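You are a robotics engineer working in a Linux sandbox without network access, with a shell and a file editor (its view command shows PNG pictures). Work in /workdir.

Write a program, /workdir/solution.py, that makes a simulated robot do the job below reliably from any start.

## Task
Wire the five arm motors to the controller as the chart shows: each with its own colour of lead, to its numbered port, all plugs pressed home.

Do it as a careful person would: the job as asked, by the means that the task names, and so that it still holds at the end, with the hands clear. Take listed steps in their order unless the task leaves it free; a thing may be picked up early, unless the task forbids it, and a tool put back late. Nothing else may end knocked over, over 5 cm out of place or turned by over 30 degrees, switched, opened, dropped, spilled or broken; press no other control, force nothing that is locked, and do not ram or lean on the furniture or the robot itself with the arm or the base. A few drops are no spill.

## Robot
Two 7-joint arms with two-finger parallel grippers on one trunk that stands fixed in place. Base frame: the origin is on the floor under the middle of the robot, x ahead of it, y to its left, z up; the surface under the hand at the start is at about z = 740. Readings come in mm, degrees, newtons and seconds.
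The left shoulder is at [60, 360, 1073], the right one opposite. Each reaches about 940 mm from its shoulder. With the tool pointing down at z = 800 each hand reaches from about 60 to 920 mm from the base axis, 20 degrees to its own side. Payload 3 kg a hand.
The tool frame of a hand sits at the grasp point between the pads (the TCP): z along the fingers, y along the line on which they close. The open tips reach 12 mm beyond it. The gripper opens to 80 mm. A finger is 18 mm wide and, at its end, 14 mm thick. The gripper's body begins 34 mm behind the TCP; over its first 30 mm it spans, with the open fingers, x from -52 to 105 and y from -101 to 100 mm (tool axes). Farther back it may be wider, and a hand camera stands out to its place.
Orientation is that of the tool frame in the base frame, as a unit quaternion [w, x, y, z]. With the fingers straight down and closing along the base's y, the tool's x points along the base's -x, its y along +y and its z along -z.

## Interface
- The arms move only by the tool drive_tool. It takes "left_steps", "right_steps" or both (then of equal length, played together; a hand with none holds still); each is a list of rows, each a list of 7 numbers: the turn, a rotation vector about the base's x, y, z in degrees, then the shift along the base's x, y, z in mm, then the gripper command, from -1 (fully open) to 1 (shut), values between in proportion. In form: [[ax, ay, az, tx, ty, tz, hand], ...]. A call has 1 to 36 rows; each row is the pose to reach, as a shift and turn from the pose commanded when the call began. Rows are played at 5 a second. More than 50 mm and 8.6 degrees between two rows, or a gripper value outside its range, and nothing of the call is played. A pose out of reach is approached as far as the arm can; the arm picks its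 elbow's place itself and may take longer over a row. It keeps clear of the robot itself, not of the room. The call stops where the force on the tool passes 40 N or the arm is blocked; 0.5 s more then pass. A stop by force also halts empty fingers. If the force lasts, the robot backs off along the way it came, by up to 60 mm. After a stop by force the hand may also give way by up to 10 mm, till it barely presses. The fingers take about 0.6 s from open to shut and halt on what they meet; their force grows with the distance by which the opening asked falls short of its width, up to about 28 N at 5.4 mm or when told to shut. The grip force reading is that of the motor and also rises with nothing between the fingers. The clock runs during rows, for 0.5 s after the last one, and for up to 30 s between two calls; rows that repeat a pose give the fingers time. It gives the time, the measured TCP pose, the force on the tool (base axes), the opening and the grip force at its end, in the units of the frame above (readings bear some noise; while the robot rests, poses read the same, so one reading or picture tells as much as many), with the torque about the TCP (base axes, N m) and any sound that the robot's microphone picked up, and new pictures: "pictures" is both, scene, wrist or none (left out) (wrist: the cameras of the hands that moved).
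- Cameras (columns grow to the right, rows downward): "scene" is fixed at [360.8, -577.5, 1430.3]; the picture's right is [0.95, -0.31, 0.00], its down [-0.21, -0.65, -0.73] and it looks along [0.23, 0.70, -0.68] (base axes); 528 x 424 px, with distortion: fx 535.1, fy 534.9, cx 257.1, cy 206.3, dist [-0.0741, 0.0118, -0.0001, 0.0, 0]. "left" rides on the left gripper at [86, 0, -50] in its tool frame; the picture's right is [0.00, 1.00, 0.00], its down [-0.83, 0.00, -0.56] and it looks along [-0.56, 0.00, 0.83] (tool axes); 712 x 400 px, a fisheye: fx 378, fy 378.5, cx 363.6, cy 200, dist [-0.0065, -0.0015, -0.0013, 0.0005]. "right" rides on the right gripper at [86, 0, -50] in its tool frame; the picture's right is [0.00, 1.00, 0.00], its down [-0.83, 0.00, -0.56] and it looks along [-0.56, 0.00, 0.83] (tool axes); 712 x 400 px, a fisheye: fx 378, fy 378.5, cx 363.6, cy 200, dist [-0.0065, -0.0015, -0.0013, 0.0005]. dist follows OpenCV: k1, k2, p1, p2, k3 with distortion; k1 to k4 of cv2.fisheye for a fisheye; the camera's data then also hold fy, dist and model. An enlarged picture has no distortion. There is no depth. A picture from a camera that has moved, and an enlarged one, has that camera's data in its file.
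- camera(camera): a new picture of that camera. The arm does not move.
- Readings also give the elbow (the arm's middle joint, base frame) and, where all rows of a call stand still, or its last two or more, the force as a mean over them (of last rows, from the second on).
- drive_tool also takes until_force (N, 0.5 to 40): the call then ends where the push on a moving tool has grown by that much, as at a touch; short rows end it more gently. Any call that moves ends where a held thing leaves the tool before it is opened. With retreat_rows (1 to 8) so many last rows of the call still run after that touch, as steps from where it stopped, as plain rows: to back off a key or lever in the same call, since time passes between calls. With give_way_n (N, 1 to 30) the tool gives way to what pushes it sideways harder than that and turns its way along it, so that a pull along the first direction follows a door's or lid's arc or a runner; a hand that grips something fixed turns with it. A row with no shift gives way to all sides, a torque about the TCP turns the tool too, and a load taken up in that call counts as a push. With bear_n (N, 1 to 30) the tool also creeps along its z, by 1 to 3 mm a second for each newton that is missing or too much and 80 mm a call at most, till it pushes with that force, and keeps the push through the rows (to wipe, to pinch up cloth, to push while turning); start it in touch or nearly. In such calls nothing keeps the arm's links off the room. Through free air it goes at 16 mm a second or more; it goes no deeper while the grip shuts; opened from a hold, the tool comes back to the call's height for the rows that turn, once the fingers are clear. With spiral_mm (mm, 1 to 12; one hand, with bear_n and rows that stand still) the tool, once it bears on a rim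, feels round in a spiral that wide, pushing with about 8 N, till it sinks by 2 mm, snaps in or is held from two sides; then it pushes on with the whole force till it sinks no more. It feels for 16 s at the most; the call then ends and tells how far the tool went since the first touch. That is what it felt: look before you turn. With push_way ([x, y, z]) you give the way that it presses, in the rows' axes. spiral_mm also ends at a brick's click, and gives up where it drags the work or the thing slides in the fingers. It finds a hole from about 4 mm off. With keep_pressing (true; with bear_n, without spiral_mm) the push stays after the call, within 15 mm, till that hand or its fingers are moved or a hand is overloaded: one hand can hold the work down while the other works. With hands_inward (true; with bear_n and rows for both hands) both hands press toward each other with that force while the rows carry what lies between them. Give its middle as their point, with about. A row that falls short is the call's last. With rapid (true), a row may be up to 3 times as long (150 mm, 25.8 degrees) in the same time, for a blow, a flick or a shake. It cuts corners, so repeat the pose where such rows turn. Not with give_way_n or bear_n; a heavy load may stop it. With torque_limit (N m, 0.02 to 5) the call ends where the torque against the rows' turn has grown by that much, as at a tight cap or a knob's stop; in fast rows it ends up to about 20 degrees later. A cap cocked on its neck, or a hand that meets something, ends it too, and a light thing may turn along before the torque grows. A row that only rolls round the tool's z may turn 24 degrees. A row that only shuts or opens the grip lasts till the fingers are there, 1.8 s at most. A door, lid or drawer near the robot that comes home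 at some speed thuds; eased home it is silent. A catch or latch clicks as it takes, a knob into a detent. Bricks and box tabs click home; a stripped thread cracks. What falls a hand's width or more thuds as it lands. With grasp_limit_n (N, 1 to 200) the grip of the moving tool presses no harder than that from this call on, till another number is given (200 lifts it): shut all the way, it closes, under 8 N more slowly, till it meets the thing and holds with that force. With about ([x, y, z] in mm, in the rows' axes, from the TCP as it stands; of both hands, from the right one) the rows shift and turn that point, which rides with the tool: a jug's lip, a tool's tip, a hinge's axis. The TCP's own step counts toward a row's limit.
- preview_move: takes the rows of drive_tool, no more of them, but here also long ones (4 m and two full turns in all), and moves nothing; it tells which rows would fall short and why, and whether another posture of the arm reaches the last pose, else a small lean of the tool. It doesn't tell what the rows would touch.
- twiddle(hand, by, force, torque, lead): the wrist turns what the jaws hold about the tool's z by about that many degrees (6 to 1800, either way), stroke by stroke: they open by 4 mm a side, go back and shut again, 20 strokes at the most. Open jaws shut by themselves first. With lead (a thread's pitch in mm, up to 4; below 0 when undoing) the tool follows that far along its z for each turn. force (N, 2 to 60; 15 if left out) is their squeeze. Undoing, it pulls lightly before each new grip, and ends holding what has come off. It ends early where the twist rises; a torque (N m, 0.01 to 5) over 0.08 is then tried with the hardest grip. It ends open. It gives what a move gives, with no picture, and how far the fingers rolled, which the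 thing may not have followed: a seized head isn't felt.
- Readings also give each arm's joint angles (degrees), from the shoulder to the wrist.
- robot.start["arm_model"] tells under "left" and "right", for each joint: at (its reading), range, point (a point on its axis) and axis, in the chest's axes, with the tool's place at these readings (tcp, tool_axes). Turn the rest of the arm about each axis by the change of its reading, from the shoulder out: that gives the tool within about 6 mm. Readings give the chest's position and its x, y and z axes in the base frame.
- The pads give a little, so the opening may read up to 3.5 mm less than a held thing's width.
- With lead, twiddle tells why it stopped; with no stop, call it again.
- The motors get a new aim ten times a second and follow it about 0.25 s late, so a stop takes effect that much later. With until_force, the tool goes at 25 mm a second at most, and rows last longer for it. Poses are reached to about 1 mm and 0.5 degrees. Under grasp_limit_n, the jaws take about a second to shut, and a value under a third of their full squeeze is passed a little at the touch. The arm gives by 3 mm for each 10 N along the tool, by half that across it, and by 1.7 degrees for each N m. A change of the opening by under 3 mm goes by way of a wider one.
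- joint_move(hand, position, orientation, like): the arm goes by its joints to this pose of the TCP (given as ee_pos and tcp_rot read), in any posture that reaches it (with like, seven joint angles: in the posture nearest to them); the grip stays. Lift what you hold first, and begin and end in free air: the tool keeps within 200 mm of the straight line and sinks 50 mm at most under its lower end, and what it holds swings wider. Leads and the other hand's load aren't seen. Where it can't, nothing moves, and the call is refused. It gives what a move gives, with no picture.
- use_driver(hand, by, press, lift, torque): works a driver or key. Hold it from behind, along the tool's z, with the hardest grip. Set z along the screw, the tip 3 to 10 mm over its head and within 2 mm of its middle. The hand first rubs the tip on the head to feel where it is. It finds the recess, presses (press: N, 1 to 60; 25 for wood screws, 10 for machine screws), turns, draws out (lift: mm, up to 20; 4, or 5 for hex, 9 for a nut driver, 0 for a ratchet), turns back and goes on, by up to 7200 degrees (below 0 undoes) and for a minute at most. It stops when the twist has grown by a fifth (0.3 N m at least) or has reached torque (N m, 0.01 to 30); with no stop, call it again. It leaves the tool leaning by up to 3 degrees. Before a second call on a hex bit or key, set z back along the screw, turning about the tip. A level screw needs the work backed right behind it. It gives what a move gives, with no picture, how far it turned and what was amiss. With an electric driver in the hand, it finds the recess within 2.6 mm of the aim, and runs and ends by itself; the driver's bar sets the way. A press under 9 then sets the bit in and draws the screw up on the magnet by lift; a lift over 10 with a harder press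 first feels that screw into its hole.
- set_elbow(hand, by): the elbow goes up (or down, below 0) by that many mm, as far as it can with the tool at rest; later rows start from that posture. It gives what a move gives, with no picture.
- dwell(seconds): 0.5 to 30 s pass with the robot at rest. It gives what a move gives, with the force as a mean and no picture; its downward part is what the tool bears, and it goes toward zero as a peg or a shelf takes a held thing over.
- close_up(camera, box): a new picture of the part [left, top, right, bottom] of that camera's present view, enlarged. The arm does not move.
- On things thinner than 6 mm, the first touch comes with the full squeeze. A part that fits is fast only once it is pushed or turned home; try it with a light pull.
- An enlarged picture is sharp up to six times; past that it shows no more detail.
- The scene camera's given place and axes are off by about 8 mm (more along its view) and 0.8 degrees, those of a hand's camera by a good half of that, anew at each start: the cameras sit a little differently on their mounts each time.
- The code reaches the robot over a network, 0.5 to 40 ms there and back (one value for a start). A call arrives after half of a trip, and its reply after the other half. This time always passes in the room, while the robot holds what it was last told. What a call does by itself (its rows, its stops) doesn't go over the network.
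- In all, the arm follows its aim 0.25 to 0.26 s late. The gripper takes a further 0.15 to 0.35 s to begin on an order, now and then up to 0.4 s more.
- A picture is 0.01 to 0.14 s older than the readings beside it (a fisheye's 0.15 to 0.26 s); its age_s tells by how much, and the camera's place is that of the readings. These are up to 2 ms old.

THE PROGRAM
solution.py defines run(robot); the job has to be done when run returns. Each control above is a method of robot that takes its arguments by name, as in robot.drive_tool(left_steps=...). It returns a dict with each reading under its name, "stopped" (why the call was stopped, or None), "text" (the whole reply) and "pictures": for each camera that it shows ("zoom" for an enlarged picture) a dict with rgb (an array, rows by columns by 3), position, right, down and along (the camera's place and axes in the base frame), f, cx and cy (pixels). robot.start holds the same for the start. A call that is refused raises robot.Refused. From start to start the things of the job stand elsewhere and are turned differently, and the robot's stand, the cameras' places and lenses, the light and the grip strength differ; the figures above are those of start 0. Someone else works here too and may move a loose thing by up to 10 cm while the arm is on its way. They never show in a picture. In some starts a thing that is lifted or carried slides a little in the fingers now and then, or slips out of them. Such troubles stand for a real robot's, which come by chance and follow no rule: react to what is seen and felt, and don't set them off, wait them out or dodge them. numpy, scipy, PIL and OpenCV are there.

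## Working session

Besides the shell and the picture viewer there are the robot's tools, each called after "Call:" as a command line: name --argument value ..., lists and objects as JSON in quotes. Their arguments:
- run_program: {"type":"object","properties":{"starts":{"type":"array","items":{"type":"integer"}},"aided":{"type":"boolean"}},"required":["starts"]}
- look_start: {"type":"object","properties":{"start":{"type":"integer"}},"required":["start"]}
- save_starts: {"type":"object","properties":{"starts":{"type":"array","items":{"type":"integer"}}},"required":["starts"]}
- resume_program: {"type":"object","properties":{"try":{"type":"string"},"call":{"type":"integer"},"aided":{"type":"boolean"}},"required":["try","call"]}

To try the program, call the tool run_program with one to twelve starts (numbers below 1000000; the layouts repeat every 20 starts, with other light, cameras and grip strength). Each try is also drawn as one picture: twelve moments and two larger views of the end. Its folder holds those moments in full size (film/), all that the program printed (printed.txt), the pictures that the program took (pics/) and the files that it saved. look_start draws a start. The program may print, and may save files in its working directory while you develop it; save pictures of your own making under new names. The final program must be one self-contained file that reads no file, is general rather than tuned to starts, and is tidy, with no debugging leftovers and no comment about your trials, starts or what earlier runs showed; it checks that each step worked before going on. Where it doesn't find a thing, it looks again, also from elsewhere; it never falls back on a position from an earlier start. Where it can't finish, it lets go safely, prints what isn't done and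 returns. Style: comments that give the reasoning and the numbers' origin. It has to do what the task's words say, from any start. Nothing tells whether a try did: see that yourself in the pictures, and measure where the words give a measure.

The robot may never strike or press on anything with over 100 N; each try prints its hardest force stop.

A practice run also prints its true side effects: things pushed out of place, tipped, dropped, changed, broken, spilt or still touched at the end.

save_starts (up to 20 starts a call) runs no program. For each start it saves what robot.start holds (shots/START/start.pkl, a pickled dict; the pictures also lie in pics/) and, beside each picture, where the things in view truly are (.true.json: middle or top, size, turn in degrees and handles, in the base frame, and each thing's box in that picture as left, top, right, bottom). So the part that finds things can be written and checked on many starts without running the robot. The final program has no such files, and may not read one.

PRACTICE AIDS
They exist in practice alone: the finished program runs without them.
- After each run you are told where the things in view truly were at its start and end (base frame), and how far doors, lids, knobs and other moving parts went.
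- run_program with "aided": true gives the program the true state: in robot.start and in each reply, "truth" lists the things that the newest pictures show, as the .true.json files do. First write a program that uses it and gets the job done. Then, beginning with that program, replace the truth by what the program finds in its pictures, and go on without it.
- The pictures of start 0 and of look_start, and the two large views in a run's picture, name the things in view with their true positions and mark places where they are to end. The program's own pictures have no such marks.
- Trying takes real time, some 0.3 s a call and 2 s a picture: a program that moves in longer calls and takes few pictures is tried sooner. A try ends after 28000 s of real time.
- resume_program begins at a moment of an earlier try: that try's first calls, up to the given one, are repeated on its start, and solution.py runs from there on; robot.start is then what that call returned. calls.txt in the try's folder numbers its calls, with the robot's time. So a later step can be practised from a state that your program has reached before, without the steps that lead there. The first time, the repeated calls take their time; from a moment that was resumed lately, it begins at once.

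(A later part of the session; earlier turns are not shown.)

```bash
cd /workdir && cat src/c_arms.py
```

```text
# -------------------------------------------------------------------------------------- arms

def reach_left(hand, pose):
    """How far the arm is from being stretched out at a pose; the lengths are the arm model's."""
    way = pose.back(207).p - [60, 360 * SIDE[hand], 1073]
    along = way @ pose.R[:, 2]
    # The last joint lets the hand point from 150 inward to 70 outward of the arm's direction.
    swing = wrap((azimuth(pose.R[:, 1]) - 90 - azimuth(way)) * SIDE[hand] + 40)
    return min(719 - np.hypot(along, np.linalg.norm(way - along * pose.R[:, 2]) - 88),
               3 * (115 - abs(swing)))


def hand_points(opening):
    """Corners of the fingers, and of body, camera and wrist, in the tool's frame."""
    fingers = grid([-9, 9], np.outer([-1, 1], opening / 2 + np.array([0, 14])).ravel(), [12, -10])
    bulk = [grid([-32, 32], np.linspace(-100, 100, 9), [-34, -100]), grid([-52], [-35, 35], [-53, -89]),
            grid([83, 111], [-14, 14], [-56, -84]), grid([-50, 0, 50], [-50, 0, 50], [-140, -200])]
    return fingers.reshape(-1, 3), np.concatenate([part.reshape(-1, 3) for part in bulk])


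def rows_for(start, poses):
    return [[*rotvec(pose.R @ start.R.T), *(pose.p - start.p)] for pose in poses]


class Arms:
    """Moves, grips, pictures and sounds of both arms."""

    def __init__(self, robot):
        self.robot, self.reading = robot, robot.start
        self.opening = dict.fromkeys(HANDS, 80)
        self.seats = dict.fromkeys(HANDS, np.zeros(6))
        self.first = {hand: (self.pose(hand), robot.start['pictures'][hand]) for hand in HANDS}
        self.sounds, self.shut = [], set()
        self.asked = {hand: self.pose(hand).p for hand in HANDS}

    def pose(self, hand):
        w, *xyz = self.reading[hand + '_tcp_rot']
        return Pose(self.reading[hand + '_ee_pos'], Rotation.from_quat([*xyz, w]).as_matrix())

    def width(self, hand):
        return self.reading[hand + '_gripper_width']

    def drive(self, rows, **options):
        """Play each hand's rows (turn and shift); returns why the call was stopped, or None."""
        steps = {hand + '_steps': [[*map(float, row), 1 - self.opening[hand] / 40] for row in rows[hand]]
                 for hand in rows}
        widths = {hand: self.width(hand) for hand in self.shut}
        self.reading = self.robot.drive_tool(**steps, **options)
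        for line in self.reading['text'].splitlines():
            if line.startswith('heard'):
                self.sounds += [sound for sound in ('snap', 'pop') if sound in line]
        stop = self.reading['stopped']
        for hand in rows:
            self.asked[hand] = (self.pose(hand).p if stop or 'bear_n' in options
                                else self.asked[hand] + rows[hand][-1][3:])
        if any(self.width(hand) < widths[hand] - 3 for hand in widths):
            raise Trouble('a plug slipped from the fingers')
        return stop

    def go(self, *legs, step=45, rest=1, **options):
        """Move through legs, each {hand: pose}, by step mm a row; True if a touch ended it.

        The joints stick within a millimetre or two of their aim, at random, so the start is
        taken half way between where the hand was sent and where it is.
        Yaw is interpolated within the wrist's range and never the short way across its stop.
        """
        def state(hand, pose):
            yaw, roll, pitch = Rotation.from_matrix(pose.R @ aim(0, 0).T).as_euler('ZXY', degrees=True)
            return np.r_[pose.p, wrap(yaw + 70 * SIDE[hand]), roll, pitch]

        def pose_of(hand, values):
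            R = Rotation.from_euler('ZXY', values[3:] - [70 * SIDE[hand], 0, 0], degrees=True)
            return Pose(values[:3], R.as_matrix() @ aim(0, 0))

        hands = [hand for hand in HANDS if any(hand in leg for leg in legs)]
        for hand in hands:
            self.asked[hand] = (self.asked[hand] + self.pose(hand).p) / 2
        corners = [{hand: Pose(self.asked[hand], self.pose(hand).R) for hand in hands}]
        for leg in legs:
            corners.append({**corners[-1], **leg})
        states = np.array([[state(hand, corner[hand]) for hand in hands] for corner in corners])
        change = np.diff(states, axis=0)
        # A row may be 50 mm and 8.6 degrees long; the first and last two are eased.
        times = np.r_[0, np.maximum(np.linalg.norm(change[..., :3], axis=-1) / step,
                                    np.linalg.norm(change[..., 3:], axis=-1) / 7).max(1).cumsum()]
        speeds = np.r_[0.25, 0.6, np.ones(int(times[-1])), 0.6, 0.25] if times[-1] > 1 else np.ones(1)
        ticks = times[-1] * np.r_[0, speeds.cumsum() / speeds.sum(), np.ones(rest)]
        paths = {hand: [pose_of(hand, values) for values in
                        np.transpose([np.interp(ticks, times, column) for column in states[:, k].T])]
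                 for k, hand in enumerate(hands)}
        for k in range(0, len(ticks) - 1, 36):
            stop = self.drive({hand: rows_for(path[k], path[k + 1:k + 37]) for hand, path in paths.items()},
                              **options)
            if stop and 'as much as was asked' in stop:
                return True
            if stop:
                # The way the arms came is the only one that is known to be free.
                k = min(range(len(ticks)), key=lambda k: sum(sum(self.miss(hand, paths[hand][k])) for hand in hands))
                self.drive({hand: rows_for(self.pose(hand), path[k::-1][:4]) for hand, path in paths.items()})
                raise Trouble(stop)
        if not options and any(self.miss(hand, corners[-1][hand])[0] > 12 for hand in hands):
            raise Trouble('an arm fell short')
        return False

    def miss(self, hand, goal):
        pose = self.pose(hand)
        return np.linalg.norm(goal.p - pose.p), np.linalg.norm(rotvec(goal.R @ pose.R.T))

    def settle(self, hand, goal, within):
        """Go to a pose in free air and correct until it reads right."""
        for _ in range(6):
            shift, angle = self.miss(hand, goal)
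            if shift < within and angle < within + 0.3:
                break
            self.go({hand: goal}, step=15, rest=0)

    def creep(self, hand, goal):
        """The last stretch of a way. A touch just short of the goal will do, an earlier one not."""
        if not self.go({hand: goal}, step=5, rest=0, until_force=7):
            self.settle(hand, goal, 1.3)
        elif self.miss(hand, goal)[0] > 5:
            raise Trouble('the hand touched something')

    def jaws(self, hand, opening):
        """Set the opening (0 grips) and return the width that the fingers come to."""
        self.opening[hand] = opening
        self.shut.discard(hand)
        self.drive({hand: np.zeros((1, 6))})
        if not opening:
            self.shut.add(hand)
        return self.width(hand)

    def untwist(self, hand):
        """To dodge the other arm, an arm may wind its upper arm round; this brings the elbow back."""
        joints = list(self.reading[hand + '_joint angles'])
        if abs(joints[2]) > 50:
            joints[:3] = joints[0] + joints[2], 0, 0
            self.reading = self.robot.joint_move(hand=hand, position=self.reading[hand + '_ee_pos'],
                                                 orientation=self.reading[hand + '_tcp_rot'], like=joints)

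    def look(self, hand):
        return View(self.robot.camera(camera=hand)['pictures'][hand], self.seats[hand])

    def zoom(self, hand, point, radius):
        """An enlarged view round a point. The camera rides on the hand, so any picture aims it."""
        tool, picture = self.first[hand]
        view, point = View(picture, self.seats[hand]), (tool @ self.pose(hand).inverse())(point)
        size = np.array(view.rgb.shape[1::-1])
        half = min(radius * view.scale(point), size[1] / 2)
        centre = view.project(point).clip(half, size - half)
        reply = self.robot.close_up(camera=hand, box=[int(v) for v in (*centre - half, *centre + half)])
        return View(reply['pictures']['zoom'], self.seats[hand])
```

```bash
cd /workdir && cat src/d_job.py
```

```text
# --------------------------------------------------------------------------------------- job

def grip(pitch, behind):
    """The tool in a plug's frame, for fingers at that pitch while the plug points down."""
    return Pose([0, 0, -behind], aim(0, 90).T @ aim(0, pitch))


# From the side the pads cover the body's front 8 mm, which leaves its rear half to the other
# hand. Under a slant of 33 the camera would meet the table when the plug is set.
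GRIPS = {'side': grip(0, -1).back(3), 'rear': grip(90, 23.5), 'slant': grip(40, 20)}


def facing(plug, R):
    """The same plug (both faces are alike), with its y axis on the side of R's."""
    return plug if plug.R[:, 1] @ R[:, 1] > 0 else plug @ Pose([0, 0, 0], turn(180 * UP))


def is_square(width):
    """A body that is square between the pads reads 16.1 to 16.8, one held by its corners 20."""
    return 15.3 < width < 17.5


class Job:
    def __init__(self, robot):
        self.arms = Arms(robot)
        self.troubles = (Trouble, robot.Refused)
        self.board = self.chart = None
        self.motor = self.colour = self.port = None  # the present lead
        self.seated = set()
        self.kind = dict.fromkeys(HANDS)  # of each hand's grip: None, 'any' or a name in GRIPS
        self.held = {}  # hand: its plug's pose in the tool's frame
        self.setbacks = 0  # with the present lead; each new attempt differs by it
        self.tried = []  # places where the present lead was reached for

    # ---- the scene

    def pair(self, place, angle, pitch):
        """Mirrored poses for both hands in the board's frame; the numbers are the left hand's."""
        return {hand: self.board @ Pose(np.multiply(place, [1, SIDE[hand], 1]), aim(angle * SIDE[hand], pitch))
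                for hand in HANDS}

    def survey(self, attempt):
        """Find the board exactly, with it the cameras' seats, and return the chart's rows."""
        arms = self.arms
        if attempt:
            arms.go({hand: Pose([500 + 40 * attempt, 200 * SIDE[hand], 1100], aim(0, 90)) for hand in HANDS})
        self.board = find_board([arms.look(hand) for hand in HANDS])
        pictures, chart_pictures = [], []
        for place, angle, pitch in (([20, 135, 150], 0, 90), ([-90, 140, 223], 0, 55), ([55, 100, 160], -90, 90)):
            arms.go(self.pair(np.add(place, np.multiply(attempt, [-10, 8, 10])), angle, pitch))
            for hand in HANDS:
                pictures.append((hand, arms.zoom(hand, self.board([55, 50 * SIDE[hand], 0]), 150).picture))
                if pitch < 90:
                    chart_pictures.append((hand, arms.look(hand).picture))
        self.board, arms.seats = calibrate(self.board, pictures)
        views = [View(picture, arms.seats[hand]) for hand, picture in chart_pictures]
        self.chart = find_chart(views, self.board)
        return read_chart(views, self.chart)

    def socket(self, name):
        """The pose of a plug that is home in that socket."""
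        return self.board @ Pose(SOCKETS[name], aim(0, 90))

    def solid(self, points):
        """How deep points lie in the board, seated plugs, the chart's stand or a side wall."""
        local = self.board.inverse()(points)
        boxes = [MOTOR_ROW, CONTROLLER] + [(SOCKETS[name] - [8, 10, 0], SOCKETS[name] + [8, 10, 45])
                                           for name in self.seated]
        return np.max([depth_in(local, *box) for box in boxes]
                      + [chart_depth(points, self.chart), abs(local[..., 1]) - 480], 0)

    def parked(self, hand, look=0):
        """Beside the board and above its leads, looking down on the table from one of three places."""
        return self.pair(([20, 300, 290], [-130, 200, 270], [60, 170, 290])[look % 3], -90, 90)[hand]

    def station(self, height):
        """Where leads change hands: over free table in front of the board."""
        return np.array([min(self.board.p[0] - 130, 480), 0, height])

    def port_hands(self):
        """The hands that reach the present port while the other one reaches the motor."""
        spare = {hand: min(reach_left(hand, self.socket(self.port) @ GRIPS['rear']),
                           reach_left(OTHER[hand], self.socket(self.motor) @ GRIPS['slant'])) for hand in HANDS}
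        return [hand for hand in HANDS if spare[hand] >= min(15, max(spare.values()))]

    # ---- grips

    def close(self, hand, kind, plug):
        """Grip a plug; to lift it, any hold on its body will do."""
        width = self.arms.jaws(hand, 0)
        if not (10 < width < 23 if kind == 'any' else is_square(width)):
            raise Trouble(f'the jaws came to {width} mm')
        self.kind[hand] = kind
        # The pads centre the plug and turn it parallel to themselves.
        seen = self.arms.pose(hand).inverse() @ plug
        nose = unit(seen.R[:, 2] * [1, 0, 1])
        self.held[hand] = Pose(seen.p * [1, 0, 1], np.column_stack([np.cross([0, 1, 0], nose), [0, 1, 0], nose]))

    def release(self, hand, opening):
        self.kind[hand] = None
        self.arms.jaws(hand, opening)

    def plug(self, hand):
        return self.arms.pose(hand) @ self.held[hand]

    def check_hold(self, hand):
        """Measure the plug in the hand; a grip that is no longer fit for its use counts as 'any'."""
        tool, kind = self.arms.pose(hand), self.kind[hand]
        view = self.arms.zoom(hand, self.plug(hand)(MIDDLE), 30)
        score, plug = held_plug(view, self.colour, tool, self.held[hand])
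        # The cable often hides a plug held from behind; then the last measure stands.
        if score > (0.5 if kind == 'rear' else 0.35):
            self.held[hand] = tool.inverse() @ plug
        actual = self.held[hand].inverse()
        tilt = rotvec(actual.R @ GRIPS[kind].R.T)[1]
        tips = actual(hand_points(17)[0])[:, 2].max()
        # The fingers must leave room for the other hand's or clear the socket, the camera the table.
        if not {'side': score > 0.35 and abs(tilt) < 25 and -6 < actual.p[2] < 7,
                'rear': tips < -1.5 and abs(tilt) < 18,
                'slant': score > 0.35 and tips < -1.5 and -7 < tilt < 20}[kind]:
            self.kind[hand] = 'any'
            raise Trouble(f'the {kind} grip is not true')

    # ---- from the table

    def plugs_seen(self, view, around, radius):
        """[(score, pose)] of the present colour's plugs on the table, or dropped on the board."""
        span = np.arange(-radius, radius)
        surface = grid(around[0] + span, around[1] + span, [self.board.p[2] - BOARD_HEIGHT + 6])[:, :, 0]
        if self.setbacks:
            local = self.board.inverse()(surface)
            surface[np.maximum(depth_in(local, *MOTOR_ROW), depth_in(local, *CONTROLLER)) > 0, 2] += BOARD_HEIGHT
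        sight = np.linspace(surface[::5, ::5], view.position, 40)
        hidden = cv2.resize(self.solid(sight).max(0), surface.shape[:2]) > 2
        surface[hidden | (view.project(surface)[..., 1] > 310)] = np.nan  # below that row are the fingers
        return lying_plugs(view, self.colour, surface)

    def plan_pick(self, hands, sightings):
        """The best (hand, tool pose, plug) for gripping one of the plugs from above."""
        plugs = []
        for score, plug in sorted(sightings, key=lambda sighting: -sighting[0]):
            if all(np.linalg.norm(plug(MIDDLE) - other(MIDDLE)) > 12 for _, other in plugs):
                plugs.append((score, plug))
        fingers, bulk = hand_points(32)
        port_hands, plans = self.port_hands(), []
        for hand, (score, plug), flip, skew, pitch in itertools.product(
                hands, plugs, (0, 180), (0, 15, -15, 30, -30, 40, -40), (90, 80, 70, 62, 105, 120)):
            R = aim(azimuth(plug.R[:, 2]) + flip + skew, pitch)
            tool = Pose(plug(MIDDLE) - 6 * R[:, 2], R)
            tool += (plug(MIDDLE)[2] - 3 - tool(fingers)[:, 2].min()) * UP  # tips 3 over what it lies on
            room = -self.solid(tool(np.r_[fingers, bulk])).max()
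            reach = min(reach_left(hand, tool), reach_left(hand, tool.back(40) + 50 * UP))
            beside = min([-depth_in(other.inverse()(tool(fingers)), [-7, -9, -32], [7, 9, NOSE]).max()
                          for _, other in plugs if other is not plug] + [3])
            # A skewed plug turns into line as the jaws shut, but a square grip is surer.
            cost = (abs(skew) / 15 + abs(pitch - 85) / 30 + abs(wrap(azimuth(R[:, 1]) - 90 - inward(hand))) / 90
                    + max(15 - room, 0) / 2 + max(25 - reach, 0) / 4 + (3 - beside) / 2
                    + 10 * max(1 - score, 0) + 2 * (hand not in port_hands)
                    + np.hypot(*(tool.p - self.arms.pose(hand).p)[:2]) / 60
                    + 3 * sum(np.linalg.norm(place - plug(MIDDLE)) < 15 for place in self.tried))
            if room > 2 and reach > 3:
                plans.append((cost, hand, tool, plug))
        if not plans:
            raise Trouble('no plug of it is in sight and in reach')
        return min(plans, key=lambda plan: plan[0])[1:]

    def pick(self):
        """Lift the lead by one plug."""
        arms = self.arms
        arms.opening = dict.fromkeys(HANDS, 50)
        arms.go({hand: self.parked(hand, len(self.tried)) for hand in HANDS})
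        for hand in HANDS:
            arms.untwist(hand)
        sightings = [sighting for hand in HANDS for sighting in
                     self.plugs_seen(arms.look(hand), self.board([30, 130 * SIDE[hand], 0]), 350)]
        aimed_at = np.zeros(3)
        try:
            hand, tool, plug = self.plan_pick(HANDS, sightings)
            arms.opening[hand], aimed_at = 32, plug(MIDDLE)
            # The lead may be moved meanwhile: go down only on what a near view confirms.
            for _ in range(4):
                hover = tool.back(40) + 50 * UP
                above = max(hover.p[2] + 70, self.board.p[2] + 150)
                arms.go(*[{hand: pose + max(above - pose.p[2], 0) * UP} for pose in (arms.pose(hand), hover)],
                        {hand: hover, OTHER[hand]: self.parked(OTHER[hand])})
                _, tool, plug = self.plan_pick([hand], self.plugs_seen(arms.look(hand), plug(MIDDLE), 130))
                shift, angle = arms.miss(hand, tool.back(40) + 50 * UP)
                if shift < 25 and angle < 35:
                    break
            else:
                raise Trouble('it does not lie still')
        finally:
            self.tried.append(aimed_at)
        arms.go({hand: tool.back(45)}, {hand: tool.back(16)}, step=20, rest=0)
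        arms.creep(hand, tool)
        self.close(hand, 'any', facing(plug, tool.R))

    def raised(self, hand):
        """Legs that lift a lead within the arm's reach and bring it forward past the board's end."""
        tool = self.arms.pose(hand)
        if tool.p[2] > 1000:
            return []
        R = aim(azimuth(tool.R[:, 1]) - 90, 80)
        return [{hand: tool.back(50)}] + [{hand: Pose([min(tool.p[0], x), tool.p[1], 1140], R)}
                                          for x in (600, self.station(0)[0] + 30)]

    def put_down(self, hand):
        """Lay the lead out in front of the board."""
        R = aim(inward(hand), 80)
        self.arms.go(*self.raised(hand), {hand: Pose(self.station(1040) + [-20, 0, 0], R)},
                     {hand: Pose(self.station(790) + [-20, 130 * SIDE[hand], 0], R)}, step=30)
        self.release(hand, 44)
        self.arms.go({hand: self.arms.pose(hand) + 200 * UP})

    # ---- from hand to hand

    def take(self, hand, kind):
        """Grip the plug that hangs from the other hand."""
        arms, holder = self.arms, OTHER[hand]
        # The forearm of a slanting hand rises toward the holder, unless the lead hangs high.
        place, bearing = ((self.station(990), inward(hand)) if kind == 'side' else
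                          ([440, 90 * SIDE[holder], 1190], -76 * SIDE[hand]))
        spot = Pose(place, aim(bearing, 90))
        R = aim(inward(holder) + (0, 25, -25)[self.setbacks % 3], 70)
        # The cable is stiff: its end hangs about 45 aside, the way it leaves the holder. A plug
        # held from behind sends it out past the palm, on the camera's side.
        rear = -R @ self.held[holder].R[:, 2]
        way, drop = (R[:, 0], 208) if self.held[holder].R[2, 2] > 0.85 else (rear, 240 - 35 * rear[2])
        arms.opening[hand] = 54
        arms.go(*self.raised(holder), {holder: Pose(spot.p - 45 * unit(way * [1, 1, 0]) + drop * UP, R),
                                       hand: (spot @ grip(20, 10)).back(110)}, rest=8)

        def lean(plug):
            """How far the nose leans away from the taker."""
            return np.degrees(np.arcsin(plug.R[:, 2] @ heading(bearing)))

        def tool_for(plug):
            # A hand that points up has its wrist at the table. A steep one would push the cable
            # away, and its forearm would meet the holder.
            if kind == 'side':
                return plug @ grip(max(lean(plug) - 10, 0), -1).back(3)
            return plug @ grip(np.clip(38 + lean(plug), 38, 43), 20)

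        # After each move the hanging end creeps on for some 4 s, so two looks have to agree.
        plug = spot
        for look in range(8):
            last = plug
            score, plug = hanging_plug(arms.zoom(hand, last(MIDDLE), 55 if look else 90), self.colour, last)
            if score < 0.5 or plug.R[2, 2] > -0.75:
                raise Trouble('no plug is seen hanging')
            plug = facing(plug, spot.R)
            twist = wrap(azimuth(spot.R[:, 1]) - azimuth(plug.R[:, 1]))

            def carried(angle):
                return Pose(spot.p, turn(angle * UP)) @ Pose(-plug.p)

            # Of the two turns that bring the plug square, one may be out of the holder's reach
            # or call for a steep slant. The taker itself follows up to 17 degrees.
            twist = max((twist, wrap(twist + 180)), key=lambda angle: (
                min(reach_left(holder, carried(angle) @ arms.pose(holder)), 15) - abs(angle) / 60
                + (kind == 'slant') * min(lean(carried(angle) @ plug) + 8, 0)))
            if abs(twist) > 17 or np.linalg.norm(plug.p - spot.p) > 50:
                lift, plug = carried(twist) @ arms.pose(holder), facing(carried(twist) @ plug, spot.R)
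                arms.go({holder: lift, hand: tool_for(plug).back(65)}, step=25, rest=8)
            elif look and np.linalg.norm(plug(MIDDLE) - last(MIDDLE)) < 3:
                break
            else:
                arms.go({hand: tool_for(plug).back(50)}, step=25)
        else:
            raise Trouble('the hanging plug does not come square and to rest')
        tool = tool_for(plug)
        arms.go({hand: tool.back(30)}, {hand: tool}, step=12, rest=0)
        arms.settle(hand, tool, 1.5)
        self.close(hand, kind, plug)

    def hand_over(self, hand):
        """Let the first plug go, and grip from behind the one that the other hand has taken."""
        arms, giver = self.arms, OTHER[hand]
        offer = Pose(self.station(1040), aim(inward(giver), 35))
        # Here the cable is slack, and the plug that is let go swings down clear of the giver.
        arms.go({giver: offer, hand: Pose(offer.p + [0, 110 * SIDE[hand], 140], aim(inward(hand), 70))}, step=30)
        self.release(hand, 40)
        if hand not in self.port_hands():
            self.kind[giver] = 'any'  # the hands swap their parts
            arms.go({hand: self.parked(hand)})
            return
        self.check_hold(giver)
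        plug = facing(self.plug(giver), arms.pose(hand).R)
        tool = plug @ GRIPS['rear']
        arms.go({hand: tool.back(70)}, {hand: tool.back(15)}, step=25, rest=0)
        arms.creep(hand, tool)
        self.close(hand, 'rear', plug)
        self.release(giver, 44)
        arms.go({giver: offer.back(30)}, {giver: offer.back(60), hand: tool.back(80)}, rest=0)

    # ---- into the sockets

    def insert(self, hand, name):
        """Press the plug in until it snaps; where it lands on the rim, feel for the opening."""
        arms = self.arms
        for _ in range(2):
            self.check_hold(hand)
            tool = self.socket(name) @ self.held[hand].inverse()
            arms.go({hand: tool + (NOSE + 10) * UP}, {hand: tool + (NOSE + 2) * UP}, step=10, rest=0)
            arms.settle(hand, tool + (NOSE + 2) * UP, 0.7)
            # The catch takes over 10 N, for which the arm gives by 3 mm and more.
            arms.sounds.clear()
            arms.go({hand: tool + -7 * UP}, step=2, rest=1, until_force=17)
            if not arms.sounds:
                arms.drive({hand: np.zeros((2, 6))}, bear_n=18, spiral_mm=5, push_way=[0, 0, -1])
            if arms.sounds[-1:] == ['snap']:
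                # Take the load off (5 N for each mm), so that the fingers do not jump as they open.
                arms.go({hand: arms.pose(hand) + 0.2 * arms.reading[hand + '_ft_force'][2] * UP}, rest=0)
                self.seated.add(name)
                return self.release(hand, 30)
            arms.go({hand: arms.pose(hand) + 18 * UP}, step=10)
        self.kind[hand] = 'any'
        raise Trouble(f'the plug did not snap into {name}')

    def set_port(self, hand):
        """Bring both plugs down together, 160 to 190 apart, so that the cable stays slack."""
        other = OTHER[hand]
        self.check_hold(other)
        self.check_hold(hand)
        tool = (self.socket(self.port) + (NOSE + 14) * UP) @ self.held[hand].inverse()
        # The motor hand waits in front of the motors, turned so that the hands stay 35 apart.
        R, side = aim(-65 * SIDE[other], 35), SIDE[other]
        self.arms.go({hand: tool + [-50, 0, 245], other: Pose(tool.p + [-190, 60 * side, 135], R)},
                     {hand: tool + 95 * UP, other: Pose(tool.p + [-160, 60 * side, 55], R)},
                     {hand: tool, other: Pose(tool.p + [-155, 65 * side, 33], R)}, step=35)
        self.insert(hand, self.port)

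    def set_motor(self, hand):
        """Clear the port hand away and swing to the front; kept steep, the wrist has range for it."""
        arms, other = self.arms, OTHER[hand]
        over = (self.socket(self.motor) + (NOSE + 22) * UP) @ self.held[hand].inverse()
        steep = Pose(arms.pose(hand).p + [-5, -30 * SIDE[hand], 17], aim(-40 * SIDE[hand], 72))
        arms.go({other: arms.pose(other) + [-20, 0, 150]}, {other: self.parked(other), hand: steep},
                {hand: Pose(over.p + [-30, 0, 25], aim(0, 65))}, {hand: over})
        self.insert(hand, self.motor)
        away = arms.pose(hand).back(60)
        arms.go({hand: away}, {hand: Pose(away.p + 130 * UP, aim(0, 75))})

    def unplug(self, name):
        """A lead with one loose end is taken up again by the end whose place is known."""
        arms, tool = self.arms, self.socket(name) @ GRIPS['rear']
        port_hands = self.port_hands()
        hand = max(HANDS, key=lambda hand: min(reach_left(hand, tool), 15) + (hand in port_hands))
        arms.opening[hand] = 34
        arms.go({hand: tool + [-40, 0, 200], OTHER[hand]: self.parked(OTHER[hand])},
                {hand: tool.back(70)}, {hand: tool.back(20)}, step=30)
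        arms.creep(hand, tool)
        self.seated.remove(name)
        self.close(hand, 'rear', self.socket(name))
        arms.go({hand: tool.back(25)}, step=3)

    # ---- the order of things

    def step(self):
        """Do the next thing for the present lead, going by what the hands hold."""
        holder = {kind: hand for hand, kind in self.kind.items() if kind}
        ends = self.seated & {self.motor, self.port}
        if ends and 'slant' in holder:
            self.set_motor(holder['slant'])
        elif ends:
            self.unplug(ends.pop())
        elif 'slant' in holder:
            self.set_port(holder['rear'])
        elif 'side' in holder:
            self.hand_over(OTHER[holder['side']])
        elif holder.get('rear') in self.port_hands():
            self.take(OTHER[holder['rear']], 'slant')
        elif holder:
            self.take(OTHER[holder.popitem()[1]], 'side')
        else:
            self.pick()

    def regroup(self, afresh):
        """After a trouble: keep one grip at most (afresh: none), and park the empty hands."""
        arms = self.arms
        holders = sorted((hand for hand in HANDS if self.kind[hand] and arms.width(hand) > 1.2),
                         key=lambda hand: arms.pose(hand).R[2, 2])  # the steeper hand is kept
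        if self.seated & {self.motor, self.port}:
            holders = []
        if len(holders) == 2 and arms.pose(holders[0]).p[2] < 950:
            arms.go({hand: arms.pose(hand) + [-110, 0, 150] for hand in HANDS}, step=30)
        for hand in HANDS:
            if hand not in holders[:1]:
                self.release(hand, 34)
                away = arms.pose(hand).back(60)
                arms.go({hand: away}, {hand: away + max(950 - away.p[2], 0) * UP}, {hand: self.parked(hand)}, step=30)
        for hand in holders[:1]:
            if self.kind[hand] != 'rear' or not is_square(arms.width(hand)):
                self.kind[hand] = 'any'
            if afresh:
                self.put_down(hand)

    def wire(self, row):
        """Work on one lead until both its plugs are home, or nine setbacks have come."""
        self.motor, self.colour, self.port = row
        self.setbacks, self.tried, mended = 0, [], 0
        while not self.seated >= {self.motor, self.port} or mended < self.setbacks:
            try:
                if mended < self.setbacks:
                    self.regroup(afresh=self.setbacks % 3 == 0 or self.setbacks > 9)
                    mended = self.setbacks
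                    if self.setbacks >= 9:
                        return
                else:
                    self.step()
            except self.troubles as trouble:
                print(f'{self.colour} lead: {trouble}')
                self.setbacks += 1
                if self.setbacks > 12:
                    raise

    def inspect(self, rows):
        """Strike from the seated plugs each one that neither camera sees home."""
        for look in (0, 2):
            self.arms.go({hand: self.parked(hand, look) for hand in HANDS})
            rows = [(name, colour) for name, colour in rows if name in self.seated and not any(
                is_home(self.arms.zoom(hand, self.socket(name)(MIDDLE), 45), colour, self.socket(name))
                for hand in HANDS[::1 if SOCKETS[name][1] > 0 else -1])]
            if not rows:
                break
        self.seated -= {name for name, _ in rows}


def run(robot):
    job = Job(robot)
    for attempt in range(4):
        try:
            rows = job.survey(attempt)
            break
        except job.troubles as trouble:
            print(f'Looking again: {trouble}')
    else:
        print('Not done: no motor is wired, for the board or the chart could not be made out.')
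        return
    # Long runs come first: they lie flat, while the slack of short ones stands in the way.
    rows.sort(key=lambda row: -np.linalg.norm(SOCKETS[row[0]] - SOCKETS[row[2]]))
    try:
        for _ in range(3):
            for row in rows:
                job.wire(row)
            job.inspect([(name, colour) for motor, colour, port in rows for name in (motor, port)])
            if len(job.seated) == len(SOCKETS):
                break
    except job.troubles as trouble:
        print(f'Giving up: {trouble}')
        robot.drive_tool(**{hand + '_steps': [[0] * 6 + [0]] for hand in HANDS})
    for motor, colour, port in rows:
        done = job.seated >= {motor, port}
        print(f"{'Done' if done else 'Not done'}: {motor} by the {colour} lead to port {port}")
```

```bash
cd /workdir && cat build.py && cat src/hooks.py 2>/dev/null; ls src dev runs/021_start21 | head -150
```

```text
"""build.py [final] [assist] [state=path] [stop=expr] [extra=file]"""
import sys, base64, re
args = dict(a.split('=', 1) if '=' in a else (a, 1) for a in sys.argv[1:])
text = ''.join(open('src/' + f).read() for f in ('a_base.py', 'b_plugs.py', 'c_arms.py', 'd_job.py'))
if 'final' not in args:
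    st = args.get('state')
    text += f"\nASSIST = {'assist' in args}\nSTOP = {args.get('stop')!r}\nCALL0 = {int(re.findall(r'state_([0-9]+)', st)[0]) if st else 0}\n"
    text += f"STATE = {base64.b64encode(open(st, 'rb').read()) if st else None!r}\n" + open('dev/hooks.py').read()
    if 'extra' in args: text += open(args['extra']).read()
compile(text, 'solution.py', 'exec')
open('solution.py', 'w').write(text)
dev:
base.py
base2.py
boards.pkl
body.py
draw.py
e1.py
e2.py
e3.py
e4.py
e5.py
e6.py
e7.py
ed.py
fake.py
hooks.py
kin.py
m2.py
mont.py
obs_004_start0.pkl
obs_004_start20.pkl
p1.py
show.py
st1.py
st2.py
st3.py
st4.py
t.py
t10.py
t11.py
t2.py
t3.py
t4.py
t5.py
t6.py
t7.py
t8.py
t9.py
vis.py
x1.py
x2.py
x3.py
x4.py
x5.py

runs/021_start21:
013_calib_None.pkl
013_chart_None.pkl
015_lying_yellow.pkl
016_lying_yellow.pkl
018_lying_yellow.pkl
024_hang_yellow.pkl
026_hang_yellow.pkl
028_hang_yellow.pkl
030_hang_yellow.pkl
035_held_yellow.pkl
042_hang_yellow.pkl
044_hang_yellow.pkl
046_hang_yellow.pkl
049_held_yellow.pkl
050_held_yellow.pkl
052_held_yellow.pkl
058_held_yellow.pkl
066_lying_green.pkl
067_lying_green.pkl
069_lying_green.pkl
074_hang_green.pkl
076_hang_green.pkl
078_hang_green.pkl
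083_held_green.pkl
090_hang_green.pkl
092_hang_green.pkl
094_hang_green.pkl
098_held_green.pkl
099_held_green.pkl
101_held_green.pkl
107_held_green.pkl
116_lying_white.pkl
117_lying_white.pkl
119_lying_white.pkl
129_lying_white.pkl
130_lying_white.pkl
132_lying_white.pkl
137_hang_white.pkl
139_hang_white.pkl
141_hang_white.pkl
146_held_white.pkl
153_hang_white.pkl
155_hang_white.pkl
157_hang_white.pkl
160_held_white.pkl
161_held_white.pkl
163_held_white.pkl
169_held_white.pkl
180_held_white.pkl
201_hang_white.pkl
209_lying_white.pkl
210_lying_white.pkl
212_lying_white.pkl
217_hang_white.pkl
calls.txt
film
film.png
log.txt
pics
printed.txt
solution.py
state_105.pkl
state_113.pkl
state_122.pkl
state_127.pkl
state_13.pkl
state_135.pkl
state_143.pkl
state_151.pkl
state_159.pkl
state_167.pkl
state_194.pkl
state_198.pkl
state_206.pkl
state_215.pkl
state_219.pkl
state_22.pkl
state_32.pkl
state_40.pkl
state_48.pkl
state_56.pkl
state_63.pkl
state_72.pkl
state_80.pkl
state_88.pkl
state_97.pkl

src:
a_base.py
b_plugs.py
c_arms.py
d_job.py
```

```bash
cd /workdir && sed -n '100,200p' runs/021_start21/log.txt | cut -c1-260
```

```text
 #96 t176.0 n1  r [441.8, 86.1, 1207.5] F[-0.6, -0.8, -0.2] w54.5 q[  46  -14    4  130   92   20 -110]
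 #97 t177.6 n1  r [442.2, 85.1, 1207.6] F[-0.8, 0.6, 0.3] w16.8 q[  46  -14    4  130   92   21 -109]
STEP #97 t177.6 green {'left': 'rear', 'right': 'slant'} ['4', 'SHOULDER'] 21:45:25
  held #98 0.74 moved [-0.7 -0.2 -1.9] [-0.2 -6.   0. ] c [ 444.4   87.  1197. ] yaw -14 tilt 26 | true [444.0, 87.0, 1197.0] yaw -14 tilt 21
  held #99 0.57 moved [-1.6  0.4  1.2] [0.  2.2 0. ] c [ 459.    42.5 1381.5] yaw 47 tilt 17 | true [457.0, 44.0, 1382.0] yaw 47 tilt 20
 #100 t183.0 n22  l [688.1, 113.5, 836.6] F[-0.4, 0.3, -0.1] w16.4 q[ 28  39  -7 100   5  40  19] r [534.5, 48.0, 869.2] F[-0.3, 0.7, -0.4] w16.8 q[  42   25   -3  121  131   28 -149]
  held #101 0.78 moved [-0.2 -0.4 -0.2] [-0.  -0.3 -0.2] c [690.1 113.5 819.7] yaw -90 tilt 0 | true [688.0, 113.0, 821.0] yaw -90 tilt 2
 #102 t184.8 n5  l [688.9, 114.0, 824.7] F[-0.2, -0.6, -0.5] w16.4 q[28 40 -7 99  5 39 18]
 #103 t187.9 n13 {'until_force': 17} l [689.6, 113.8, 814.0] F[-4.9, 3.5, 13.3] w16.4 q[28 41 -7 98  5 38 18]
   NOTE #103 ['heard: snap']
 #104 t188.6 n1  l [689.6, 113.9, 814.0] F[-0.2, -0.5, 3.4] w16.4 q[27 41 -6 99  6 38 18]
 #105 t189.8 n1  l [689.4, 113.9, 812.8] F[0.2, -0.8, -0.3] w30.3 q[27 41 -6 99  5 38 18]
STEP #105 t189.8 green {'left': None, 'right': 'slant'} ['4', '1', 'SHOULDER'] 21:46:07
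 #106 t196.1 n29  l [601.4, 290.0, 1079.0] F[0.0, 0.9, 0.6] w30.3 q[ 13  -1  -5 118   0  63 -82] r [583.0, -9.6, 837.6] F[0.3, -0.3, -0.4] w16.5 q[ 85  48 -41 124  45  -8  15]
  held #107 0.65 moved [ 1.7  0.3 -0.6] [ 0.2  5.  -0.3] c [579.7  -9.5 826.1] yaw -90 tilt 5 | true [580.0, -10.0, 827.0] yaw -90 tilt 5
 #108 t197.9 n5  r [584.2, -9.1, 819.5] F[-0.1, -0.4, 0.4] w16.5 q[ 84  53 -38 122  47 -16  17]
 #109 t198.6 n1  r [584.0, -10.2, 819.5] F[0.3, 0.4, -0.5] w16.5 q[ 84  52 -38 123  46 -16  17]
 #110 t201.7 n13 {'until_force': 17} r [582.7, -10.0, 809.1] F[-1.8, -0.3, 14.6] w16.5 q[ 82  54 -36 122  46 -18  18]
   NOTE #110 ['heard: snap']
 #111 t202.4 n1  r [582.9, -10.0, 809.1] F[0.3, 1.2, 3.2] w16.5 q[ 82  53 -36 122  46 -17  17]
 #112 t203.9 n1  r [582.5, -9.5, 807.8] F[-0.1, -1.4, 0.4] w29.4 q[ 82  54 -36 122  46 -17  18]
 #113 t206.4 n10  r [540.5, -10.8, 977.7] F[-0.2, 0.1, 0.6] w29.4 q[109  33 -74 123  35  40  15]
STEP #113 t206.4 white {'left': None, 'right': None} ['4', '1', 'ELBOW', 'SHOULDER'] 21:46:46
 #114 t210.6 n18  l [601.8, 289.6, 1079.8] F[0.1, -0.8, 0.8] w50.3 q[ 13  -1  -5 118   0  63 -82] r [601.6, -309.7, 1079.4] F[0.1, -0.3, 0.3] w49.3 q[ 112    3 -107  118    4   63  -88]
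 #115 t214.4 n0 {'hand': 'right', 'position': [601.6, -309.7, 1079.4], 'orientation': [-0.001, 0.708, -0.706, 0.001], 'like': [4.299999999999997, 0, 0, 118.4, 3.7, 62.6, -87.5]}
  lying #116 1.2s [(0.99, 729, 219, -98), (1.06, 772, 212, -98)] | true [(729.0, 219.0, 746.0, -9.0), (772.0, 212.0, 746.0, -9.0)]
  lying #117 2.5s [(0.8, 460, 86, -65)] | true [(729.0, 219.0, 746.0, -9.0), (772.0, 212.0, 746.0, -9.0)]
 #118 t223.0 n11  l [729.1, 230.4, 845.7] F[0.3, -0.3, 0.2] w32.4 q[  11   39   -2   96   15   45 -100] r [601.6, -309.7, 1079.6] F[-0.1, -0.7, -0.3] w49.3 q[  6  -1  -1 119   0  62 -85]
  lying #119 0.8s [(1.17, 729, 220, -98), (1.15, 729, 220, -98), (1.19, 773, 213, -99)] | true [(729.0, 219.0, 746.0, -9.0), (772.0, 212.0, 746.0, -9.0)]
 #120 t225.9 n7  l [730.7, 227.9, 771.3] F[-0.4, 0.3, -0.2] w32.4 q[   9   48    0   93   16   40 -101]
 #121 t227.8 n7 {'until_force': 7} l [730.4, 224.4, 756.6] F[-0.1, -0.1, 0.5] w32.4 q[  10   50    0   92   15   39 -101]
 #122 t228.9 n1  l [730.4, 224.3, 756.6] F[0.4, -1.6, 0.0] w16.4 q[  10   50    0   92   15   39 -101]
STEP #122 t228.9 white {'left': 'any', 'right': None} ['4', '1', 'ELBOW', 'SHOULDER'] 21:47:17
 #123 t230.9 n33  l [678.1, 230.9, 946.6] F[-0.9, 0.6, 2.3] w0.0 q[ 11  22  -1 108  14  50 -98] r [600.1, -308.9, 1080.0] F[-2.3, -0.9, 0.9] w53.4 q[  6  -1  -1 118   0  63 -85]
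   NOTE #123 ['stopped in row 8 (left hand): the held thing left the tool; the commanded pose is now the measured one']
REGROUP #123 t230.9 white setbacks 1 afresh False {'left': 'any', 'right': None} ['4', '1', 'ELBOW', 'SHOULDER']
 #124 t232.1 n1  l [678.7, 229.6, 942.7] F[-0.6, -0.1, -0.6] w34.1 q[ 11  22  -1 108  14  50 -98]
 #125 t234.6 n10  l [601.2, 289.7, 1076.8] F[0.7, 0.4, -0.4] w34.1 q[ 11  -1  -4 118   0  62 -82]
 #126 t235.7 n1  r [601.8, -309.4, 1079.4] F[0.1, -0.1, -0.2] w33.5 q[  6  -1  -1 118   0  63 -85]
 #127 t237.9 n8  r [601.8, -310.8, 1080.9] F[-0.1, -0.3, -0.7] w33.5 q[  6  -1  -1 118   0  63 -85]
STEP #127 t237.9 white {'left': None, 'right': None} ['4', '1', 'ELBOW', 'SHOULDER'] 21:47:28
 #128 t240.2 n9  l [451.8, 189.8, 1059.3] F[-0.2, -0.4, -0.3] w50.3 q[ 18 -20   5 142   2  58 -68] r [452.6, -210.5, 1059.3] F[0.0, -0.7, -0.2] w49.7 q[ 13 -22   8 143   3  59 -72]
  lying #129 3.6s [(1.21, 723, 221, -101), (1.2, 772, 212, -99)] | true [(723.0, 221.0, 746.0, -11.0), (772.0, 212.0, 746.0, -9.0)]
  lying #130 2.2s [(0.82, 628, 104, -95)] | true [(723.0, 221.0, 746.0, -11.0), (772.0, 212.0, 746.0, -9.0)]
 #131 t252.2 n16  l [772.5, 216.7, 845.2] F[-0.2, -0.3, 0.0] w31.9 q[ 11  47   0  82   0  52 -88] r [601.5, -309.5, 1078.7] F[-0.4, -0.5, 0.6] w49.7 q[  6  -1  -1 119   0  62 -84]
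  lying #132 1.8s [(1.23, 773, 212, -99), (1.12, 724, 221, -100), (1.23, 773, 212, -99)] | true [(723.0, 221.0, 746.0, -11.0), (772.0, 212.0, 746.0, -9.0)]
 #133 t256.1 n7  l [773.4, 216.5, 770.6] F[-0.5, 0.1, 0.3] w31.9 q[ 11  55   0  79   0  46 -88]
 #134 t258.1 n7 {'until_force': 7} l [773.1, 215.6, 755.5] F[0.6, 0.2, 0.3] w31.9 q[ 11  57   0  78   0  45 -88]
 #135 t259.2 n1  l [773.1, 215.6, 755.5] F[-0.8, -0.3, 0.1] w16.2 q[ 11  57   0  78   0  45 -88]
STEP #135 t259.2 white {'left': 'any', 'right': None} ['4', '1', 'ELBOW', 'SHOULDER'] 21:48:00
 #136 t266.5 n34  l [470.6, -40.9, 1240.9] F[0.2, 0.3, -0.2] w16.2 q[ 15 -10  25 109  14  62 -29] r [451.4, -103.6, 1038.1] F[-0.2, 0.3, 0.4] w53.5 q[  19  -11   -4  149   86   65 -135]
  hang #137 0.77 guess [451.4  -0.  998. ] c [451.2  10.2 983.9] yaw 46 tilt 6 | true [449.0, 7.0, 984.0] yaw 48 tilt 5
 #138 t273.0 n18  l [429.6, -49.7, 1255.6] F[0.3, -0.6, 0.0] w16.2 q[ 19  -7  21 102  22  78 -74] r [451.0, -67.8, 993.7] F[-0.1, 0.1, 0.0] w53.5 q[  19    4   -5  147  100   80 -147]
  hang #139 0.77 guess [452.    0.6 998. ] c [ 440.5    8.4 1000.4] yaw 1 tilt 8 | true [440.0, 6.0, 999.0] yaw 3 tilt 7
 #140 t276.2 n6  r [440.0, -44.5, 986.8] F[-0.1, 0.1, 0.2] w53.5 q[  20    9   -3  147  106   88 -150]
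  hang #141 0.73 guess [ 440.5    8.4 1000.4] c [440.3   5.9 999.8] yaw 3 tilt 7 | true [440.0, 6.0, 999.0] yaw 3 tilt 7
 #142 t279.6 n7  r [439.9, 2.6, 990.5] F[0.5, 0.5, -0.3] w53.5 q[  24    9    0  143  108   80 -147]
 #143 t280.9 n1  r [439.8, 2.5, 990.5] F[0.4, -0.7, 1.1] w16.5 q[  24    9    0  143  108   80 -147]
STEP #143 t280.9 white {'left': 'any', 'right': 'side'} ['4', '1', 'ELBOW', 'SHOULDER'] 21:48:48
 #144 t283.4 n10  l [451.5, 110.5, 1179.8] F[0.1, -0.5, 0.8] w16.2 q[ 12 -24  12 129  25  67 -75] r [451.1, -0.3, 1040.8] F[0.0, 0.7, 0.0] w16.5 q[  28   -7    6  140   81   44 -118]
 #145 t284.6 n1  l [451.5, 110.4, 1179.9] F[0.1, 0.0, 0.0] w40.0 q[ 12 -24  12 129  25  67 -75]
  held #146 0.86 moved [-0.5  0.1 -0.2] [0.  0.2 0.9] c [ 451.1    7.9 1046.8] yaw -1 tilt 36 | true [451.0, 7.0, 1047.0] yaw -1 tilt 36
 #147 t287.1 n9  l [451.5, 24.8, 1070.6] F[0.3, -0.4, 0.1] w40.0 q[ 21 -12  12 138  50  44 -90]
 #148 t288.9 n6 {'until_force': 7} l [450.9, 17.0, 1059.4] F[0.1, 0.0, -0.4] w40.0 q[ 22 -11  13 138  51  42 -91]
 #149 t290.0 n1  l [451.1, 17.1, 1059.4] F[0.5, 0.4, 0.1] w16.0 q[ 22 -11  13 138  51  42 -91]
 #150 t291.1 n1  r [450.9, -0.3, 1040.7] F[-1.1, 0.5, 0.7] w44.3 q[  28   -7    6  140   82   44 -118]
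 #151 t292.9 n6  l [452.4, 63.7, 1125.6] F[0.2, 1.0, -0.6] w16.0 q[ 19 -19   9 137  45  54 -87] r [451.9, -48.5, 1074.0] F[0.8, 0.0, 0.3] w44.3 q[  25  -14    2  143   74   50 -114]
STEP #151 t292.9 white {'left': 'rear', 'right': None} ['4', '1', 'ELBOW', 'SHOULDER'] 21:49:27
 #152 t297.0 n18  l [459.4, 49.6, 1397.9] F[0.6, 0.1, 0.1] w16.0 q[  9 -15  20  91  17  87 -35] r [414.2, -10.3, 1238.3] F[0.5, 0.2, 0.4] w54.4 q[  29  -32    8  143   89   39 -100]
  hang #153 0.78 guess [ 440.   90. 1198.] c [ 427.3   83.1 1197.9] yaw 80 tilt 12 | true [426.0, 77.0, 1197.0] yaw 79 tilt 13
 #154 t304.7 n25  l [404.0, 58.7, 1397.7] F[-0.7, -0.3, 0.1] w16.0 q[  18    0   14   69   19  122 -118] r [430.0, 31.7, 1244.4] F[0.2, 0.4, -1.0] w54.4 q[ 26 -25  14 134  70  39 -78]
  hang #155 0.69 guess [ 440.1   88.4 1197.8] c [ 434.2   91.2 1194.3] yaw -14 tilt 11 | true [434.0, 91.0, 1195.0] yaw -15 tilt 13
 #156 t306.9 n2  r [426.3, 48.0, 1232.4] F[-0.2, -0.2, 0.5] w54.4 q[ 26 -22  16 133  69  38 -76]
  hang #157 0.72 guess [ 434.2   91.2 1194.3] c [ 434.2   91.3 1194. ] yaw -15 tilt 12 | true [434.0, 91.0, 1195.0] yaw -15 tilt 13
 #158 t310.4 n8  r [434.3, 88.7, 1207.1] F[-0.5, -0.7, 0.9] w54.4 q[ 28 -15  19 129  73  31 -79]
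 #159 t311.8 n1  r [434.3, 88.7, 1207.2] F[0.3, -0.3, 0.7] w16.3 q[ 28 -15  19 129  73  31 -79]
STEP #159 t311.8 white {'left': 'rear', 'right': 'slant'} ['4', '1', 'ELBOW', 'SHOULDER'] 21:50:09
  held #160 0.71 moved [-0.1 -0.3 -0.2] [-0.1 -3.8  0.1] c [ 433.9   90.8 1194.1] yaw -15 tilt 15 | true [434.0, 91.0, 1195.0] yaw -15 tilt 13
  held #161 0.43 moved [-0.6  0.4  1.3] [-0.1  0.8 -0.1] c [ 398.2   56.4 1382. ] yaw -69 tilt 19 | true [399.0, 57.0, 1382.0] yaw -68 tilt 20
 #162 t319.8 n35  l [689.6, -9.9, 836.3] F[0.3, -0.3, 0.2] w16.0 q[ 22  49  11  80 -11  51  36] r [535.3, -75.0, 867.8] F[-0.1, -0.2, -0.3] w16.3 q[  20   18    7  134  120   35 -151]
  held #163 0.44 moved [-1.5  0.   1.3] [0.2 1.2 0. ] c [691.4  -9.8 819.5] yaw 90 tilt 1 | true [690.0, -10.0, 820.0] yaw 89 tilt 1
 #164 t321.6 n5  l [690.7, -10.6, 823.0] F[-0.1, 0.4, 0.4] w16.0 q[ 22  51  11  79 -11  51  36]
 #165 t324.8 n13 {'until_force': 17} l [689.9, -10.5, 814.4] F[-0.6, 1.0, 0.5] w16.0 q[ 22  52  11  79 -11  50  36]
   NOTE #165 ['heard: snap', "stopped in row 13 (left hand): the force on the tool changed by as much as was asked; the commanded pose now lies on the row's line, as far along as the tool got"]
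 #166 t325.5 n1  l [689.9, -10.5, 814.4] F[-0.3, 0.2, 0.1] w16.0 q[ 22  52  11  79 -11  50  36]
 #167 t326.6 n1  l [689.9, -10.6, 814.4] F[1.0, -0.1, 0.6] w30.2 q[ 22  52  11  79 -11  50  36]
STEP #167 t326.6 white {'left': None, 'right': 'slant'} ['3', '4', '1', 'ELBOW', 'SHOULDER'] 21:51:00
 #168 t333.0 n29  l [603.5, 290.3, 1079.1] F[-1.0, 0.0, -0.8] w30.2 q[ -8   0  15 118   0  62 -83] r [582.4, -133.9, 840.9] F[-0.4, -0.3, -0.2] w16.3 q[ 57  34 -22 138  34 -28   7]
  held #169 0.77 moved [-0.3  0.2  1.1] [ 0.1  6.6 -0. ] c [ 582.9 -134.   827.1] yaw 90 tilt 6 | true [582.0, -134.0, 828.0] yaw -90 tilt 2
 #170 t334.6 n6  r [579.1, -133.3, 828.7] F[0.7, 0.2, 0.3] w16.3 q[ 80  50 -49 141   4 -33  50]
 #171 t335.4 n1  r [579.0, -132.7, 827.7] F[-0.6, -0.3, 0.3] w16.3 q[ 81  52 -51 141   3 -33  53]
 #172 t336.1 n1  r [578.8, -133.5, 827.4] F[0.0, 0.2, 0.3] w16.3 q[ 81  52 -51 141   3 -33  53]
 #173 t336.9 n1  r [578.6, -133.5, 826.5] F[-1.0, 0.7, -0.2] w16.3 q[ 81  52 -50 141   3 -33  53]
 #174 t337.6 n1  r [579.6, -132.7, 826.1] F[-0.3, -0.2, -0.6] w16.3 q[ 81  52 -50 141   3 -33  53]
 #175 t338.3 n1  r [579.6, -132.6, 826.1] F[0.0, -0.9, -0.4] w16.3 q[ 81  52 -50 141   3 -33  53]
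 #176 t339.1 n1  r [579.7, -132.7, 824.8] F[0.2, 0.4, 1.1] w16.3 q[ 81  52 -50 141   3 -33  53]
 #177 t340.6 n14 {'until_force': 17} r [578.4, -133.1, 822.3] F[0.0, -0.3, 0.0] w16.3 q[ 81  52 -50 141   4 -33  52]
 #178 t350.5 n2 {'bear_n': 18, 'spiral_mm': 5, 'push_way': [0, 0, -1]} r [579.0, -133.4, 816.0] F[2.2, -2.7, 3.3] w16.3 q[ 81  54 -50 140   5 -33  53]
   NOTE #178 ['the right tool went since the first touch: [-0.1, -0.1, -1.6]']
 #179 t352.3 n6  r [578.4, -132.9, 830.9] F[0.9, -0.1, -0.6] w16.3 q[ 83  52 -53 142   1 -32  55]
  held #180 0.80 moved [-0.2 -0.  -0.3] [ 0.  -0.6  0. ] c [ 580.2 -133.2  817.5] yaw 89 tilt 1 | true [579.0, -133.0, 818.0] yaw -90 tilt 4
```

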